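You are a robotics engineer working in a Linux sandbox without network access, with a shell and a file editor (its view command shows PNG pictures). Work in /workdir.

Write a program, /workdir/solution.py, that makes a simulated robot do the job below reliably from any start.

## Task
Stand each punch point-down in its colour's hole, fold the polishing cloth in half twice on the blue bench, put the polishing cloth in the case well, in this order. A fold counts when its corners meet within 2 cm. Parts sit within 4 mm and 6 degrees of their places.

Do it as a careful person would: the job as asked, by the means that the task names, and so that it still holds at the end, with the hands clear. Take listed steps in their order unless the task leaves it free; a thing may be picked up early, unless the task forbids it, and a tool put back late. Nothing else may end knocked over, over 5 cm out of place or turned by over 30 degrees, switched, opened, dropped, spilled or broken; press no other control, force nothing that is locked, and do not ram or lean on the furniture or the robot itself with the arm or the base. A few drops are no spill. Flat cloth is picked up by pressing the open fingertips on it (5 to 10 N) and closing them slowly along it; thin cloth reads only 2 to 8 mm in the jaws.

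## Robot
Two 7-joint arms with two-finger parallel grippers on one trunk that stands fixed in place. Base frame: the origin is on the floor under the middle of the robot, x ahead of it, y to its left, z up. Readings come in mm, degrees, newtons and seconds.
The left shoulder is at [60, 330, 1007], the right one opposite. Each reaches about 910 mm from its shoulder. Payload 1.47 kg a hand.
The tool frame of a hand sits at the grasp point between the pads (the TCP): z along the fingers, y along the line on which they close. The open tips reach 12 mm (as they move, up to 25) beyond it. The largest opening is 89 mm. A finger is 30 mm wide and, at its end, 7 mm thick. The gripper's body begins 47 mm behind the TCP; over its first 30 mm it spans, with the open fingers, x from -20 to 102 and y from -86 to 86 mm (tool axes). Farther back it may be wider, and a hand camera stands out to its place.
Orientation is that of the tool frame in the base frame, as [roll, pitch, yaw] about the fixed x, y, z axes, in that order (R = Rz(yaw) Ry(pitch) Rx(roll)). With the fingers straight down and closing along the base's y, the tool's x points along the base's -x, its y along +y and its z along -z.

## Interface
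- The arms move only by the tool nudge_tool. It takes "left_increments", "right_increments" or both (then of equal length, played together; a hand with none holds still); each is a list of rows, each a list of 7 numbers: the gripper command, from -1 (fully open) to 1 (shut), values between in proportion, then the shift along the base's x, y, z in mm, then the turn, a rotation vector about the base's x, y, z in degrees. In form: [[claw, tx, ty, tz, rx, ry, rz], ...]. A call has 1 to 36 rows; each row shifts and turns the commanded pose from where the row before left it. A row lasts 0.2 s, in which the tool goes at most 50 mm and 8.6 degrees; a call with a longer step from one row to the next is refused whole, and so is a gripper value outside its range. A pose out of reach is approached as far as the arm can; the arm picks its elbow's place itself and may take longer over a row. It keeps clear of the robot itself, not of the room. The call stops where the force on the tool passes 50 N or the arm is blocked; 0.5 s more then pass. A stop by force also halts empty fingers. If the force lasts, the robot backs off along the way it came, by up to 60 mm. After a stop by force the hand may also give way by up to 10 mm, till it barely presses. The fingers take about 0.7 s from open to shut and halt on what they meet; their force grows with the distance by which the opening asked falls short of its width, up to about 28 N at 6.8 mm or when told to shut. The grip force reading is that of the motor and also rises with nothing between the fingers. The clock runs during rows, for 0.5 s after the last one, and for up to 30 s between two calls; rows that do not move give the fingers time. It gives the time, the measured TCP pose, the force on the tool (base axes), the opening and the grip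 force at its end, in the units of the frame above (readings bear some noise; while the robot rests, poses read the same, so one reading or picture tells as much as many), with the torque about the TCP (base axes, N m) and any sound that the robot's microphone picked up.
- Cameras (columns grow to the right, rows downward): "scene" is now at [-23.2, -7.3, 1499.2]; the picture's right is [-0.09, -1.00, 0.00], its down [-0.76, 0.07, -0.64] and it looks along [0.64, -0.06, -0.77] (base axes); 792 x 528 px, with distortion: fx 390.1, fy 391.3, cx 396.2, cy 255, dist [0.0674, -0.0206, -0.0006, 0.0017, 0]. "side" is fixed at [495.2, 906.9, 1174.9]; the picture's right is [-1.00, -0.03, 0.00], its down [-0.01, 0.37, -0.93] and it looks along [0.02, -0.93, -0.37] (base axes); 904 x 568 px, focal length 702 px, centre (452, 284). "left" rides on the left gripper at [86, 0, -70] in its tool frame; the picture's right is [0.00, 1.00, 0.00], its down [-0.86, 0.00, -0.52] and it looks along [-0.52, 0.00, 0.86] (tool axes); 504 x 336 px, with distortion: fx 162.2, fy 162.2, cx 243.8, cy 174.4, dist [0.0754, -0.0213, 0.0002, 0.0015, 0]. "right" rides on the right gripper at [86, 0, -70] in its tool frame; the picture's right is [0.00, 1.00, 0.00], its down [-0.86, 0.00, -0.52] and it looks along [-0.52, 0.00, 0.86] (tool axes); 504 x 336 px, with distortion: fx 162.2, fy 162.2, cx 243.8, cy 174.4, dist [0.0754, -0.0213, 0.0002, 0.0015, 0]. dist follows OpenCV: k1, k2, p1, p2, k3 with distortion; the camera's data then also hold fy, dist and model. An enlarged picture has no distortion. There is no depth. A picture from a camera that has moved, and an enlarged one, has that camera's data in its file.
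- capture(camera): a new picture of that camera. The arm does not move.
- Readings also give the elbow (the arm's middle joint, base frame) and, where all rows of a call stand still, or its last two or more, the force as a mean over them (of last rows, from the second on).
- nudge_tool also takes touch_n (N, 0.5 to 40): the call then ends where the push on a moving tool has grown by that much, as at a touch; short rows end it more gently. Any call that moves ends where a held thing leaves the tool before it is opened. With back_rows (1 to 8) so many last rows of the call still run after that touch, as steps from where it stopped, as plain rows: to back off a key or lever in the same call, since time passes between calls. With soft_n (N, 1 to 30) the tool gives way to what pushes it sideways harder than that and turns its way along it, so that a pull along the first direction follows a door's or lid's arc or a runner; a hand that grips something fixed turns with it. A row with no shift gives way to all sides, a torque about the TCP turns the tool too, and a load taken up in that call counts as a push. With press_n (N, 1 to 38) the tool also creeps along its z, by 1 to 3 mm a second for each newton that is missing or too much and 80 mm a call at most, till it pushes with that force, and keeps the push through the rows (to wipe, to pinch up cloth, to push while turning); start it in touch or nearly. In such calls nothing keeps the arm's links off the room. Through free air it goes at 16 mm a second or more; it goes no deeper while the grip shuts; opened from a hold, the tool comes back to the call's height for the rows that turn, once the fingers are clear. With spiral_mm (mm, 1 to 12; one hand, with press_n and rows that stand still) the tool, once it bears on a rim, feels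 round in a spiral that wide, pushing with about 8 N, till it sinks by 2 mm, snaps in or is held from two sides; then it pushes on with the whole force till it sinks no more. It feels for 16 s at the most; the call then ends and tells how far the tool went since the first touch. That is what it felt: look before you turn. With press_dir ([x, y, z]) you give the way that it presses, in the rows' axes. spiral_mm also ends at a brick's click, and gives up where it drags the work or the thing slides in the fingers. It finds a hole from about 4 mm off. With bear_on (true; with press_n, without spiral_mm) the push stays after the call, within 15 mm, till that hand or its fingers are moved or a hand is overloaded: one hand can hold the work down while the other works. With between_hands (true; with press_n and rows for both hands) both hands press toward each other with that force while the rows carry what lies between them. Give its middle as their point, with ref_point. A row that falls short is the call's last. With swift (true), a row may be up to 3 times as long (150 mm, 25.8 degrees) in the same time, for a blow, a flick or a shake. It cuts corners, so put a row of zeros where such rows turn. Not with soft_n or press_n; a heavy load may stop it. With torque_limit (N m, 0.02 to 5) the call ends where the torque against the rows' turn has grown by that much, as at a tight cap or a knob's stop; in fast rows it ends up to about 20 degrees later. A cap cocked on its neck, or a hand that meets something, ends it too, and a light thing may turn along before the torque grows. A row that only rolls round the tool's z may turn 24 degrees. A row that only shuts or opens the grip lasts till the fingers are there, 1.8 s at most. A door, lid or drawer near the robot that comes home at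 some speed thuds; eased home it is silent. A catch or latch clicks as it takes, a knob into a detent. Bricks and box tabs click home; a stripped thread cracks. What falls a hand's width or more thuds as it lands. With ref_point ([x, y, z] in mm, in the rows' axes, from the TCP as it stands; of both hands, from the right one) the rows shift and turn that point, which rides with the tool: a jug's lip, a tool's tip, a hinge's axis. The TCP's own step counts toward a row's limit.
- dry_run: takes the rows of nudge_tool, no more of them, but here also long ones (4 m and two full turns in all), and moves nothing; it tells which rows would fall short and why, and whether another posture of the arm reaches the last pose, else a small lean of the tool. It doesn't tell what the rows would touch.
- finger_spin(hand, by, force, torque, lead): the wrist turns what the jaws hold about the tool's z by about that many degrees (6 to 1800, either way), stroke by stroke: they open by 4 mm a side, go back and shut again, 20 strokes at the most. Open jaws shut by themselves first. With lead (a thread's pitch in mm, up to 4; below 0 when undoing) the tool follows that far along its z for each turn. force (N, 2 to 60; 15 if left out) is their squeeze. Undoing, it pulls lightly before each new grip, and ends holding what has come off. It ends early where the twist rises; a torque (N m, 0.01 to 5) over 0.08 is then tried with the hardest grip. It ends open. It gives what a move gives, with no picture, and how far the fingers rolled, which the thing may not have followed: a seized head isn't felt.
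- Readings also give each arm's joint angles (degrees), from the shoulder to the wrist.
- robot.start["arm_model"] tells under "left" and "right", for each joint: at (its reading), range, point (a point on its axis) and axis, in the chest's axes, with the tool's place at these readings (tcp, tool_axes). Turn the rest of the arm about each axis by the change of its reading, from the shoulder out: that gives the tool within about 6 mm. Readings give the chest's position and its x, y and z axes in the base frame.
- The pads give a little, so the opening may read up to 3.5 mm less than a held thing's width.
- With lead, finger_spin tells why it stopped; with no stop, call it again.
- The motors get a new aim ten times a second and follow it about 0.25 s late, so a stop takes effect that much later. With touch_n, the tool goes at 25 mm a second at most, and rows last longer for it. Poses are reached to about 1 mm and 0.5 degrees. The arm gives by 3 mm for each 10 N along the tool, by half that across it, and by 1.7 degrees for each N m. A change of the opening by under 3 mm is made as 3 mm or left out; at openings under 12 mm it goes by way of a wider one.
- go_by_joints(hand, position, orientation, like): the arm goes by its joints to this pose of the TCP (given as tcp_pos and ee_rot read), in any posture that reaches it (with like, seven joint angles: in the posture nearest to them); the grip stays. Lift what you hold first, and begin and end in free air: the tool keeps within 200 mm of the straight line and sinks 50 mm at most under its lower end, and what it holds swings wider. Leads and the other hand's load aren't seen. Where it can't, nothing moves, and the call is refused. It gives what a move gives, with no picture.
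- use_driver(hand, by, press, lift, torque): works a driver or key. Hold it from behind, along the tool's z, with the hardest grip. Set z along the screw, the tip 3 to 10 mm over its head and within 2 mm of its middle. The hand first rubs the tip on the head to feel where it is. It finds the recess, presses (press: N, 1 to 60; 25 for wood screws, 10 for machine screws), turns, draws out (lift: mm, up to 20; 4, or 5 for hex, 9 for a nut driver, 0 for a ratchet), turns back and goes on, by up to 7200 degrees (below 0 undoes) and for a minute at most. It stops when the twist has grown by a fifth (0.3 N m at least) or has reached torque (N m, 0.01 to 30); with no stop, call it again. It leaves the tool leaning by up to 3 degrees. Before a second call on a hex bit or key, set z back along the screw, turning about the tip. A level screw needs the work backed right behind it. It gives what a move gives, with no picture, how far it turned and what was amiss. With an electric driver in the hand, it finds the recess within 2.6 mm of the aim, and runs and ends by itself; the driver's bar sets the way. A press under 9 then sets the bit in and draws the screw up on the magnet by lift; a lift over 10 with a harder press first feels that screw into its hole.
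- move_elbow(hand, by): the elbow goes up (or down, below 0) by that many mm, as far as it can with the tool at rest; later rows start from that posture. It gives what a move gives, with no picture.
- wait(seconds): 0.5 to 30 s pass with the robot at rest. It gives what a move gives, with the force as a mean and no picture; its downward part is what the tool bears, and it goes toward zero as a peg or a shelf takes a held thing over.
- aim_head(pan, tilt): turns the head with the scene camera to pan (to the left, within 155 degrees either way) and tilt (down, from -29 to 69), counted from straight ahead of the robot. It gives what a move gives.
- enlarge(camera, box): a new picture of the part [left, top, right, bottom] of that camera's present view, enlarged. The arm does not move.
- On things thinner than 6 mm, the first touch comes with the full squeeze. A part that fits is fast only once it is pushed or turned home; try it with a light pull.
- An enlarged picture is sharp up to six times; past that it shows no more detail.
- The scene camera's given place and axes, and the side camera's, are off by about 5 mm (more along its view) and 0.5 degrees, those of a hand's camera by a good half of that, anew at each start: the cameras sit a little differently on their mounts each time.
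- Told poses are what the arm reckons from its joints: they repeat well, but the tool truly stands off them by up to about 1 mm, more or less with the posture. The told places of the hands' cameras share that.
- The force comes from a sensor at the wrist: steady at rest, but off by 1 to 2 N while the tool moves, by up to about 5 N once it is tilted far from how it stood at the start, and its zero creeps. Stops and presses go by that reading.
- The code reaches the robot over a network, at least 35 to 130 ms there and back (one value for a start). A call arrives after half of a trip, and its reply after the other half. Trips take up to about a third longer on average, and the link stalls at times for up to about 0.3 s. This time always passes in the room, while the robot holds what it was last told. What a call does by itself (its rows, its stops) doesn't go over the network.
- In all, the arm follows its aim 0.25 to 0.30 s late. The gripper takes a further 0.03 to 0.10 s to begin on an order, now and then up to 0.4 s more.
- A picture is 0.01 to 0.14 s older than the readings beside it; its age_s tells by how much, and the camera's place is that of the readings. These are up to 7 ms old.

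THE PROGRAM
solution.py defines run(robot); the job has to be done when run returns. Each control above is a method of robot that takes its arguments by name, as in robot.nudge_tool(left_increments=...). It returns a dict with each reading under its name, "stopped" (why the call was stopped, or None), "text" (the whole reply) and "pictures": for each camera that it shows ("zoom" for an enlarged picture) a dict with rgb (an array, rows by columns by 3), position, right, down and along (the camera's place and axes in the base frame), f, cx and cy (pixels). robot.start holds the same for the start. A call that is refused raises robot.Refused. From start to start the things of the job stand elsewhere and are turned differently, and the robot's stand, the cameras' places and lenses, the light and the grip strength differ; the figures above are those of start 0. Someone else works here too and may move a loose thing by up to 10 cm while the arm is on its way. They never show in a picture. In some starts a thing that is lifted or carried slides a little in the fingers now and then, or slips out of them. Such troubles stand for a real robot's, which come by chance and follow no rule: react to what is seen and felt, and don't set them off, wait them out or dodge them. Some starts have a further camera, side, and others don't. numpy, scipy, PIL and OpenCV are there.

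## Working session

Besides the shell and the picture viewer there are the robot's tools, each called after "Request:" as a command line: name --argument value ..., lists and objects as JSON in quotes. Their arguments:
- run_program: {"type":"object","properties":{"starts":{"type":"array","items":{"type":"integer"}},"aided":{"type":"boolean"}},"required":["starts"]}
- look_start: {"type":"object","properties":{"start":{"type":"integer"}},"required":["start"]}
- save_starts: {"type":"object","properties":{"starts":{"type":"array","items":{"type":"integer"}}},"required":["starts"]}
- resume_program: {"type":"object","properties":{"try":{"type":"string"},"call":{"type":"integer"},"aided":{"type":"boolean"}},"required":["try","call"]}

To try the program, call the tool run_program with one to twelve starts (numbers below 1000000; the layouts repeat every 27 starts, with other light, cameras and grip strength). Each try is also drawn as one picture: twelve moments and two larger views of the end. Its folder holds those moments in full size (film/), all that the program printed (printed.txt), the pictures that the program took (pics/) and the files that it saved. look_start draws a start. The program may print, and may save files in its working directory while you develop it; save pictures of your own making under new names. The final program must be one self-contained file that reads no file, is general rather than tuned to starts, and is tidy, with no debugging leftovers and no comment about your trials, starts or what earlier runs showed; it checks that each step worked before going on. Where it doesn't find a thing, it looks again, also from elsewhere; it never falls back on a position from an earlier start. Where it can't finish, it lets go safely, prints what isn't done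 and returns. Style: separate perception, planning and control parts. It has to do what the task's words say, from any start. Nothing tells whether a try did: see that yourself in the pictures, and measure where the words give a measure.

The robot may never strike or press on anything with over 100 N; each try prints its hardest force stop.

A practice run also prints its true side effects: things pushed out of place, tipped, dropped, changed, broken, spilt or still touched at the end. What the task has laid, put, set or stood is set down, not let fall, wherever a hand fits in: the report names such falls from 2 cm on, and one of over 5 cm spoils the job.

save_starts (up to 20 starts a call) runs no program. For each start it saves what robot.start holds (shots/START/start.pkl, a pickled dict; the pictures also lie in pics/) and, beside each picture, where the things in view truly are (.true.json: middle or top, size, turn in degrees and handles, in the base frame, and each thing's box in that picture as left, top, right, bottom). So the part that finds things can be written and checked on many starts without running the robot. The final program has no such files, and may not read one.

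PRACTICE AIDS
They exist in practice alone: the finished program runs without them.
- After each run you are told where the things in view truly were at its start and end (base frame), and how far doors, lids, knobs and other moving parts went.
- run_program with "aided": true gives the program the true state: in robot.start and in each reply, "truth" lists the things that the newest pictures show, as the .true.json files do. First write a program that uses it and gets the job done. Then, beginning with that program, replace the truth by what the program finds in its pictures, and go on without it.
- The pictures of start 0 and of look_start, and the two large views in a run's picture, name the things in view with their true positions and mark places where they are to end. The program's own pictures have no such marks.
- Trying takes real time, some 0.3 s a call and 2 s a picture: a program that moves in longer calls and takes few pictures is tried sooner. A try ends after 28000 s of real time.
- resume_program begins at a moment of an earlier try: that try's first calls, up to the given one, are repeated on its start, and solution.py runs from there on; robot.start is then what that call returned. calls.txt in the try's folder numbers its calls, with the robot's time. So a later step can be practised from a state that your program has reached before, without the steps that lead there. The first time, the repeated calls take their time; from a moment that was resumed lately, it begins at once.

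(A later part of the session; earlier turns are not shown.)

View /workdir/v/a.png

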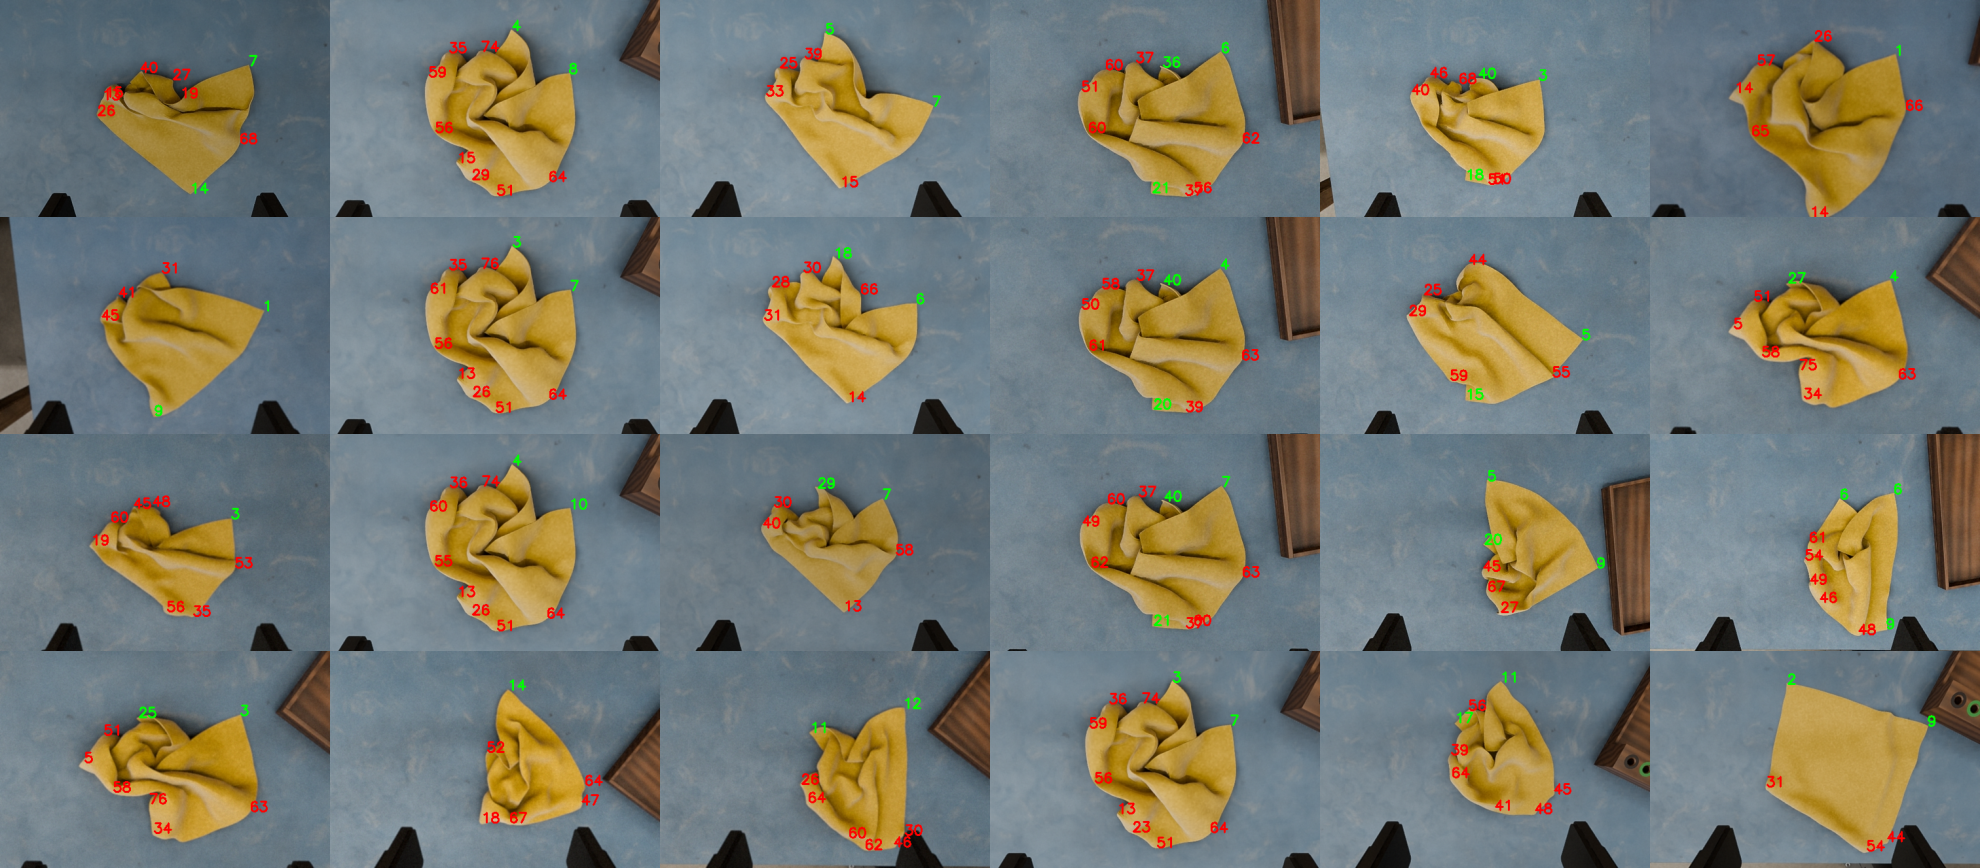

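```bash
cd /workdir; ls; ls src dev; cat src/10_geometry.py src/20_camera.py src/30_cloth_seen.py
```

```text
dev
pics
runs
shots
solution.py
src
start0
v
dev:
base.py
c2.py
c3.py
c4.py
c5.py
c6.py
c7.py
c8.py
c9.py
cl.py
e1.py
e10.py
e11.py
e12.py
e2.py
e3.py
e4.py
e5.py
e6.py
e7.py
e8.py
e9.py
m.py
show.py
t_corner.py
vis.py

src:
10_geometry.py
20_camera.py
30_cloth_seen.py
"""Punches into their holes, then the polishing cloth folded twice and laid in the case well.

Units are mm, degrees and newtons; places are in the robot's base frame.
The file has four parts: geometry, perception, planning and control.
"""
from collections import namedtuple
from itertools import combinations

import cv2
import numpy as np
from scipy import ndimage, optimize
from scipy.spatial.transform import Rotation

LEFT, RIGHT = "left", "right"
SHOULDER = {LEFT: np.array([60.0, 330.0, 1007.0]), RIGHT: np.array([60.0, -330.0, 1007.0])}
OPEN = 89.0                 # widest opening of the jaws
TIP = 25.0                  # the shut fingertips stand this far beyond the TCP
CAMERA_IN_TOOL = np.array([86.0, 0.0, -70.0])
DOWN = [0.0, 0.0, -1.0]

BENCH_Z = 740.0
CLOTH_SIDE = 300.0


# ----------------------------------------------------------------------------------------------
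# Geometry
# ----------------------------------------------------------------------------------------------

Pose = namedtuple("Pose", "p R")


def unit(angle):
    return np.array([np.cos(np.radians(angle)), np.sin(np.radians(angle))])


def bearing(v):
    return float(np.degrees(np.arctan2(v[1], v[0])))


def wrap(angle, period=360.0):
    return (angle + period / 2) % period - period / 2


def nearest(angle, to, period):
    """The angle, changed by whole periods so that it lies closest to `to`."""
    return to + wrap(angle - to, period)


def length(v):
    return float(np.linalg.norm(v))


def at_height(xy, z):
    xy = np.asarray(xy, float)[..., :2]
    return np.concatenate([xy, np.broadcast_to(z, xy.shape[:-1])[..., None]], -1)


def circle(centre, radius, z, count=8):
    return at_height(np.asarray(centre)[:2] + radius * unit(np.arange(count) * 360 / count).T, z)


def turn(axis, angle):
    return Rotation.from_euler(axis, angle, degrees=True).as_matrix()


def pointing_down(yaw, pitch=0.0, roll=0.0):
    """Tool axes with the camera side toward `yaw`; the fingers lean toward that side by `pitch`
    and toward yaw + 90 by `roll`."""
    return turn("z", yaw) @ turn("x", roll) @ turn("y", -pitch) @ np.diag([1.0, -1.0, -1.0])


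def yaw_of(R):
    return float(np.degrees(np.arctan2(R[0, 1], -R[1, 1])))


def lean_of(R):
    return float(np.degrees(np.arccos(np.clip(-R[2, 2], -1, 1))))


def azimuth(hand, point):
    return bearing(np.asarray(point)[:2] - SHOULDER[hand][:2])


def tip_pose(xy, height, R):
    """The pose that puts the shut fingertips at xy, `height` above the bench."""
    return Pose(at_height(xy, BENCH_Z + height) - TIP * R[:, 2], R)


def tip_of(pose):
    return pose.p + TIP * pose.R[:, 2]


def tip_reach(opening):
    """How far the fingertips stand beyond the TCP at this opening; they swing on 55 mm links."""
    return np.sqrt(55.0 ** 2 - (opening / 2 - 9.0) ** 2) - 30.0


# ----------------------------------------------------------------------------------------------
# Perception: pictures in, places out
# ----------------------------------------------------------------------------------------------

class Picture:
    """A picture with its camera."""

    def __init__(self, data):
        self.rgb = np.asarray(data["rgb"])
        self.position = np.array(data["position"], float)
        self.axes = np.array([data["right"], data["down"], data["along"]], float)
        self.focal = np.array([data["f"], data.get("fy") or data["f"]], float)
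        self.centre = np.array([data["cx"], data["cy"]], float)
        self.dist = data.get("dist")
        self.size = np.array(self.rgb.shape[1::-1])

    def project(self, points):
        local = (np.asarray(points, float) - self.position) @ self.axes.T
        depth = np.maximum(local[..., 2], 1e-3)
        x, y = local[..., 0] / depth, local[..., 1] / depth
        if self.dist is not None:
            k1, k2, p1, p2, k3 = self.dist
            r = np.minimum(x * x + y * y, 4.0)
            gain = 1 + k1 * r + k2 * r ** 2 + k3 * r ** 3
            x, y = (x * gain + 2 * p1 * x * y + p2 * (r + 2 * x * x),
                    y * gain + p1 * (r + 2 * y * y) + 2 * p2 * x * y)
        return np.stack([x, y], -1) * self.focal + self.centre

    def sample(self, points):
        """Colours at a grid of points in space; black outside the picture."""
        uv = np.clip(self.project(points), -9, 9999).astype(np.float32)
        return cv2.remap(self.rgb, uv[..., 0], uv[..., 1], cv2.INTER_LINEAR).astype(np.float32)


class TopView:
    """A picture redrawn on a level plane: rows run along x, columns along y."""

    def __init__(self, picture, centre, half, z, cell=1.0):
        count = int(2 * half / cell)
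        self.cell = cell
        self.origin = np.asarray(centre, float)[:2] - (count - 1) * cell / 2
        self.xy = self.origin + cell * np.stack(np.indices((count, count)), -1)
        self.rgb = picture.sample(at_height(self.xy, z))

    def contour(self, mask):
        """Counter-clockwise outline of the largest patch in the mask, or None."""
        found, _ = cv2.findContours(mask.astype(np.uint8), cv2.RETR_EXTERNAL, cv2.CHAIN_APPROX_NONE)
        if not found:
            return None
        points = self.origin + self.cell * max(found, key=cv2.contourArea)[:, 0, ::-1]
        return points if cv2.contourArea(points.astype(np.float32), True) > 0 else points[::-1]


def is_cloth(rgb):
    r, g, b = np.moveaxis(cv2.GaussianBlur(rgb, (0, 0), 0.7), -1, 0)
    return (g - b > 0.25 * g + 4) & (g > 0.62 * r)


Corner = namedtuple("Corner", "point inward index doubt")


class Outline:
    """The cloth's silhouette on the bench, as counter-clockwise points 1 mm apart."""

    def __init__(self, contour):
        smooth = ndimage.gaussian_filter1d(contour, 1.2, axis=0, mode="wrap")
        closed = np.vstack([smooth, smooth[:1]])
        run = np.r_[0, np.cumsum(np.linalg.norm(np.diff(closed, axis=0), axis=1))]
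        steps = np.arange(0, run[-1], 1.0)
        self.points = np.stack([np.interp(steps, run, closed[:, i]) for i in (0, 1)], 1)
        moments = cv2.moments(self.points.astype(np.float32))
        self.area = moments["m00"]
        self.centre = np.array([moments["m10"], moments["m01"]]) / self.area
        self.corners = self._corners()

    def arc(self, start, stop):
        return self.points.take(np.arange(start, stop), axis=0, mode="wrap")

    def _turning(self, span):
        ahead = np.roll(self.points, -span, 0) - self.points
        behind = self.points - np.roll(self.points, span, 0)
        return wrap(np.degrees(np.arctan2(*ahead.T[::-1]) - np.arctan2(*behind.T[::-1])))

    def _corners(self):
        """Convex bends of the outline. A real corner of the cloth is a crisp right angle with
        straight sides; `doubt` grows as a bend departs from that."""
        fine, medium, coarse = self._turning(8), self._turning(22), self._turning(45)
        strength = fine + medium
        peaks = (strength == ndimage.maximum_filter1d(strength, 41, mode="wrap")) & (medium > 28)
        found = []
        for i in np.flatnonzero(peaks):
            ends = self.arc(i - 25, i + 26)[[0, -1]]
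            chord = bearing(ends[1] - ends[0])
            doubt = (0.4 * abs(fine[i] - 82) + 0.4 * abs(medium[i] - 87) + 0.3 * abs(coarse[i] - 89))
            found.append(Corner(self.points[i], chord + 90, int(i), float(doubt)))
        return found

    def depth(self, point):
        """How far inside the outline the point lies."""
        return cv2.pointPolygonTest(self.points.astype(np.float32), tuple(map(float, point)), True)


def find_cloth(picture, around, half, hidden=None):
    """Outline of the cloth near `around`; `hidden` masks places where yellow is not the cloth."""
    view = TopView(picture, around, half, BENCH_Z + 2, cell=max(0.5, half / 400))
    mask = is_cloth(view.rgb)
    if hidden is not None:
        mask &= ~hidden(view.xy)
    contour = view.contour(ndimage.binary_opening(mask, iterations=1))
    if contour is None or cv2.contourArea(contour.astype(np.float32)) < 0.05 * CLOTH_SIDE ** 2:
        return None
    return Outline(contour)
```

```bash
cd /workdir; cat dev/base.py dev/cl.py
```

```text
import numpy as np, cv2, time, pickle, json
from scipy.spatial.transform import Rotation as Rot
SH={'left':np.array([60,330,1007.]),'right':np.array([60,-330,1007.])}
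def Rz(a): return Rot.from_euler('z',a,degrees=True).as_matrix()
def rot_of(rpy): return Rot.from_euler('xyz', rpy, degrees=True).as_matrix()
def down(yaw=0.0, tilt=0.0, roll=0.0):
    """yaw: heading of tool x (camera side); tilt>0: fingers lean toward that heading; roll>0 lean toward heading+90"""
    return Rz(yaw)@Rot.from_euler('x',roll,degrees=True).as_matrix()@Rot.from_euler('y',-tilt,degrees=True).as_matrix()@np.diag([1.,-1,-1])
def project(cam,P):
    P=np.atleast_2d(P)-cam['position']
    z=P@cam['along']; x=P@cam['right']/z; y=P@cam['down']/z
    if cam.get('dist') is not None:
        k1,k2,p1,p2,k3=cam['dist']; r=x*x+y*y; g=1+k1*r+k2*r*r+k3*r**3
        x,y=x*g+2*p1*x*y+p2*(r+2*x*x), y*g+p1*(r+2*y*y)+2*p2*x*y
    return np.stack([cam['f']*x+cam['cx'],cam.get('fy',cam['f'])*y+cam['cy']],-1)
def gcmd(w): return float(np.clip(1-2*w/89.0,-1,1))
def wrap(a): return (a+180)%360-180
def azim(h,p): return np.degrees(np.arctan2(p[1]-SH[h][1],p[0]-SH[h][0]))
def heading(R):
    return np.degrees(np.arctan2(R[0,1],-R[1,1]))
class Bot:
    def __init__(s,robot):
        s.r=robot; s.cams={}; s.last=robot.start if 'left_tcp_pos' in robot.start else robot.wait(seconds=0.5)
        s.grip={h:(gcmd(s.last[h+'_gripper_width']) if s.last[h+'_gripper_width']>11 else 1.0) for h in SH}
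        s.t0=time.time(); s.log=[]
    def pos(s,h): return np.array(s.last[h+'_tcp_pos'],float)
    def rot(s,h): return rot_of(s.last[h+'_ee_rot'])
    def rows(s,h,way,step=45,n=None):
        """way: list of (p,R)"""
        out=[]; p0,R0=s.pos(h),s.rot(h)
        for i,(p,R) in enumerate(way):
            p=np.array(p,float); R=R0 if R is None else R
            d=p-p0; y0=heading(R0); y1=heading(R)
            a0,a1=azim(h,p0),azim(h,p)
            dy=(a1+wrap(y1-a1))-(a0+wrap(y0-a0))
            if wrap(y0-a0)>150 and 0: pass
            rest=Rot.from_matrix((Rz(-y1)@R)@(Rz(-y0)@R0).T).as_rotvec()
            k=n[i] if n else int(max(1,np.ceil(np.linalg.norm(d)/step),np.ceil(np.hypot(dy,np.degrees(np.linalg.norm(rest)))/8)))
            prev=R0
            for j in range(1,k+1):
                Rj=Rz(y0+dy*j/k)@Rot.from_rotvec(rest*j/k).as_matrix()@Rz(-y0)@R0
                out.append([s.grip[h],*map(float,d/k),*map(float,Rot.from_matrix(Rj@prev.T).as_rotvec(degrees=True))]); prev=Rj
            p0,R0=p,R
        return out
    def nudge(s,**k):
        s.last=s.r.nudge_tool(**k); 
        if s.last['stopped'] and 'touch_n' not in k: print('STOPPED',s.last['stopped'])
        return s.last
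    def play(s,rows,**k):
        n=max(map(len,rows.values()))
        for h in rows: rows[h]=rows[h]+[[rows[h][-1][0],0,0,0,0,0,0]]*(n-len(rows[h]))
        for i in range(0,n,36):
            s.nudge(**{h+'_increments':rows[h][i:i+36] for h in rows},**k)
            if s.last['stopped']: break
        return s.last
    def path(s,h,way,step=45,w=None,**k):
        if w is not None: s.grip[h]=gcmd(w)
        s.play({h:s.rows(h,way,step)},**k)
        e=np.linalg.norm(s.pos(h)-way[-1][0])
        if e>6 and 'touch_n' not in k: print('SHORT',h,np.round(way[-1][0]),s.pos(h),s.last[h+'_joint angles'])
    def go(s,h,p,R=None,step=45,w=None,**k): return s.path(h,[(p,R)],step,w,**k)
    def both(s,L,R,step=45,**k):
        n=[max(len(s.rows(h,w[:i+1],step))-(len(s.rows(h,w[:i],step))) for h,w in(('left',L),('right',R))) for i in range(len(L))]
        s.play({'left':s.rows('left',L,n=n),'right':s.rows('right',R,n=n)},**k)
        for h,w in(('left',L),('right',R)):
            if np.linalg.norm(s.pos(h)-w[-1][0])>6 and 'touch_n' not in k: print('SHORT',h,np.round(w[-1][0]),s.pos(h),s.last[h+'_joint angles'])
    def hold(s,h,w,n=1,**k):
        s.grip[h]=gcmd(w); return s.nudge(**{h+'_increments':[[s.grip[h],0,0,0,0,0,0]]*n},**k)
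    def keep(s,r,c,tag):
        s.shot=r; p=r['pictures'][c]; s.log.append(dict(tag=tag,cam=c,pic=p,truth=r.get('truth'),state={k:v for k,v in s.last.items() if k not in('pictures','truth','text','arm_model')})); return p
    def cap(s,c,tag=''): return s.keep(s.r.capture(camera=c),c,tag)
    def zoom(s,c,box,tag=''): return s.keep(s.r.enlarge(camera=c,box=[int(b) for b in box]),'zoom',tag or c)
    def view(s,c):
        """camera model now"""
        if c not in s.cams:
            if c in s.r.start.get('pictures',{}) and 'left_tcp_pos' in s.r.start: s.cams[c]=(s.r.start['pictures'][c],s.r.start)
            else: s.cams[c]=(s.r.capture(camera=c)['pictures'][c],s.last)
        cam,st=s.cams[c]; cam=dict(cam)
        if c in SH:
            R0=rot_of(st[c+'_ee_rot']); p0=np.array(st[c+'_tcp_pos']); M=s.rot(c)@R0.T
            cam['position']=s.pos(c)+M@(cam['position']-p0)
            for k in('right','down','along'): cam[k]=M@cam[k]
        return cam
    def zoom_on(s,c,P,tag=''):
        cam=s.view(c); uv=project(cam,P); H,W=cam['rgb'].shape[:2]
        lo,hi=uv.min(0),uv.max(0); mid=(lo+hi)/2; hw=min(max((hi-lo)[0]/2,(hi-lo)[1]/2*1.5),W/2); hh=hw/1.5
        mid=np.clip(mid,[hw,hh],[W-hw,H-hh]); return s.zoom(c,[mid[0]-hw,mid[1]-hh,mid[0]+hw,mid[1]+hh],tag or c)
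    def show(s,h,tag=''):
        L=s.last; print(tag,L['time_s'],h[0],[round(x) for x in L[h+'_tcp_pos'][:2]],L[h+'_tcp_pos'][2],'F',L[h+'_contact_force'],'w',L[h+'_gripper_width'],L[h+'_finger_force'])
    def save(s): pickle.dump(s.log,open('log.pkl','wb'))
def truth(rep): return {t['name']:t for t in rep['truth']}
def ring(c,r,z): return np.array([[c[0]+r*np.cos(a),c[1]+r*np.sin(a),z] for a in np.arange(8)*np.pi/4])
READY={'left':([450,450,1100],0),'right':([450,-400,1100],0)}
def ready(b):
    for h,sg in(('left',1),('right',1)):
        p,y=READY[h]; R=down(y)
        b.last=b.r.go_by_joints(hand=h,position=p,orientation=[float(a) for a in Rot.from_matrix(R).as_euler('xyz',degrees=True)],like=[0,-10,0,100,0,90,0])
Z=740.0; L=280.0
def unit(a): return np.array([np.cos(np.radians(a)),np.sin(np.radians(a))])
def ang(v): return float(np.degrees(np.arctan2(v[1],v[0])))
def rectify(pic,c,half,z=Z+1,res=1.0):
    n=int(2*half/res); g=(np.arange(n)-n/2+.5)*res
    X,Y=np.meshgrid(c[0]+g,c[1]+g,indexing='ij'); P=np.stack([X.ravel(),Y.ravel(),np.full(n*n,z)],1)
    uv=project(pic,P).reshape(n,n,2).astype(np.float32)
    return cv2.remap(pic['rgb'],uv[...,0],uv[...,1],cv2.INTER_LINEAR)
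def yellow(im):
    f=im.astype(np.float32); r,g,bl=f[...,0],f[...,1],f[...,2]
    return ((g-bl)>0.22*g+4)&(g>0.62*r)
def cloth_truth(b):
    t=[t for t in b.shot['truth'] if t['name']=='polishing cloth']
    return t[0] if t else None
def top(b,c,tag,r=220,h=330):
    b.path('left',[([*b.pos('left')[:2],max(b.pos('left')[2],Z+110)],None),([c[0]-20,c[1],Z+h],down(0,20))],w=89,step=48)
    p=b.zoom_on('left',ring(c,r,Z),tag); t=cloth_truth(b)
    print(tag,b.last['time_s'],'(%d)'%(time.time()-b.t0),t['own_corners'],t['lies_open'],t['top_z']); b.save(); return p,t
def inward(pic,k,r=30):
    a=np.arange(0,360,3); P=np.array([[*(k[:2]+r*unit(x)),Z+1] for x in a]); uv=np.round(project(pic,P)).astype(int)
    uv=np.clip(uv,0,np.array(pic['rgb'].shape[1::-1])-1); m=yellow(pic['rgb'])[uv[:,1],uv[:,0]]
    return ang(np.sum([unit(x) for x in a[m]],0)),m.sum()*3
def near(a,ref,per=180): return ref+(a-ref+per/2)%per-per/2
def pinch_rows(w,n=5): return [[gcmd(w*(1-(i+1)/n)),0,0,0,0,0,0] for i in range(n)]+[[1,0,0,0,0,0,0]]
def pinch(b,h,p,yaw,w=30,press=7,hz=27):
    b.path(h,[([p[0],p[1],Z+90],down(yaw)),([p[0],p[1],Z+hz+6],down(yaw)),([p[0],p[1],Z+hz],down(yaw))],w=w,step=48)
    b.hold(h,w,2,press_n=press)
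    b.grip[h]=1; b.nudge(**{h+'_increments':pinch_rows(w)},press_n=press); b.show(h,'pinched')
    return b.last[h+'_finger_force']>10
def wrist_dist(h,p,R):
    z=R[:,2]; F=np.array(p)-247*z; v=F-SH[h]; u=v-z*(v@z); return np.linalg.norm(v-76*u/np.linalg.norm(u))
def lean(h,p,yaw,least=0):
    a=azim(h,p); ax=np.array([np.sin(np.radians(a)),-np.cos(np.radians(a)),0])
    for t in range(least,75,1):
        R=Rot.from_rotvec(ax*t,degrees=True).as_matrix()@down(yaw)
        if wrist_dist(h,p,R)<625: break
    return (np.array(p,float),R)
def W(h,xy,z,yaw,least=0): return lean(h,[xy[0],xy[1],Z+z],yaw,least)
def outline(pic,c,half=260):
    m=yellow(rectify(pic,c,half)).astype(np.uint8); m=cv2.morphologyEx(m,cv2.MORPH_OPEN,np.ones((2,2)))
    cs,_=cv2.findContours(m,cv2.RETR_EXTERNAL,cv2.CHAIN_APPROX_NONE); k=max(cs,key=cv2.contourArea)[:,0,::-1].astype(float)
    return k-half+.5+np.array(c[:2])
def pinch(b,h,p,yaw,w=50,press=7,hz=27,n=7):
    if h=='left': b.path(h,[W(h,p,90,yaw),W(h,p,hz+6,yaw),W(h,p,hz,yaw)],w=w,step=48)
    else: b.path(h,[W(h,p,90,yaw),W(h,p,hz+6,yaw),W(h,p,hz,yaw)],w=w,step=48)
    b.grip[h]=1; b.nudge(**{h+'_increments':[[gcmd(w),0,0,0,0,0,0]]*2+pinch_rows(w,n)},press_n=press); b.show(h,'pinched')
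    return b.last[h+'_gripper_width']>1.0
def pinch_corner(b,h,pic,k,w=50,off=42,**kw):
    a,arc=inward(pic,k); yaw=near(a,azim(h,k)); p=k[:2]+unit(a)*off; print('corner',k,'inward',round(a),arc)
    return pinch(b,h,p,yaw,w,**kw),p,yaw,a
def perp(u): return np.array([-u[1],u[0]])
def drag(b,p,goal,y1,y2,w=55):
    b.path('left',[W('left',p,50,y1),W('left',goal,45,y2),W('left',goal,32,y2)],step=35); b.hold('left',w)
def expose(b,T):
    c=T['polishing cloth']; xe=T['blue bench']['top'][0]-405
    pic,t=top(b,c['centre'],'start',150)
    O=outline(pic,c['centre']); mid=O.mean(0); d=unit(55)
    q=O[np.argmax((O-mid)@d-0.6*np.abs((O-mid)@[-d[1],d[0]]))]; p=q-d*25
    pinch(b,'left',p,55,60,hz=27); g=np.array([xe+320,620.])
    drag(b,p,g,55,55,60)
    pic,t=top(b,(mid+g-p),'drag1',200); K=np.array(t['own_corners'])
    ok,p,yaw,a=pinch_corner(b,'left',pic,K[2])
    drag(b,p,[xe+90,290],yaw,yaw+wrap(45-a)*.6)
    return top(b,[xe+200,420],'drag2',220)
def open_both(b,w):
    b.grip={'left':gcmd(w),'right':gcmd(w)}; b.nudge(left_increments=[[gcmd(w),0,0,0,0,0,0]],right_increments=[[gcmd(w),0,0,0,0,0,0]])
def two_hand(b,T,pic,t,V,iR=2,iL=1):
    xe=T['blue bench']['top'][0]-405; K=np.array(t['own_corners']); A,B=K[iR],K[iL]
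    aA,_=inward(pic,A); aB,_=inward(pic,B); phi0=ang((B-A)[:2]); print('hem',phi0,np.linalg.norm(B-A),aA,aB)
    if V==1:
        pr=A[:2]+unit(aA)*42; yr=aA; pl=B[:2]+unit(aB)*42; yl=aB-180; span=205; ur,ul=45,-45; hang=250
    else:
        pr=A[:2]+unit(aA-45)*22+unit(aA+45)*38; yr=aA-45; pl=B[:2]+unit(aB+45)*22+unit(aB-45)*38; yl=aB+45-180; span=232; ur,ul=0,0; hang=237
    okl=pinch(b,'left',pl,yl); b.cap('left','pinchL')
    b.path('right',[W('right',[400,0],250,yr)],w=50)
    okr=pinch(b,'right',pr,yr); b.cap('right','pinchR')
    if not(okl and okr): b.save(); return None
    phi=70; eu=unit(phi); ev=perp(eu); PR=np.array([xe+190,260.])
    def at(v,h,s=span): return W('left',PR+ev*v+eu*s,h+25,phi+ul),W('right',PR+ev*v,h+25,phi+ur)
    def go(L,step=40): b.both([x[0] for x in L],[x[1] for x in L],step=step); b.show('left'); b.show('right')
    m=(pl+pr)/2; u=unit(phi0)
    go([(W('left',m+u*span*.48+perp(u)*60,170,phi0+ul),W('right',m-u*span*.48+perp(u)*60,170,phi0+ur)),at(30,hang+45,span-5)])
    go([at(-70,hang+25)])
    b.cap('side','hang'); print(cloth_truth(b)['own_corners']); b.cap('scene','hang')
    go([at(-60,hang+5),at(115,hang-140)],30)
    b.cap('left','half'); b.cap('right','half'); Kc=np.array(cloth_truth(b)['own_corners']); print('frame',np.round((Kc[:,:2]-PR)@np.c_[eu,ev]),Kc[:,2])
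    far=[i for i in range(4) if i not in(iR,iL)]; vb=np.mean((Kc[far,:2]-PR)@ev)
    go([at(vb+100,70),at(vb+45,14),at(vb+42,6)],25)
    b.cap('left','down'); b.cap('right','down')
    open_both(b,60)
    b.both([W('left',b.pos('left'),110,phi+ul),W('left',b.pos('left'),250,0)],[W('right',b.pos('right'),150,phi+ur),W('right',[400,-100],300,40)])
    c=PR+eu*span/2+ev*(vb+75)
    pic,t=top(b,c,'fold1',190); Kc=np.array(t['own_corners']); print('frame',np.round((Kc[:,:2]-PR)@np.c_[eu,ev]),Kc[:,2]); b.cap('side','fold1')
    return pic,t,eu,ev
```

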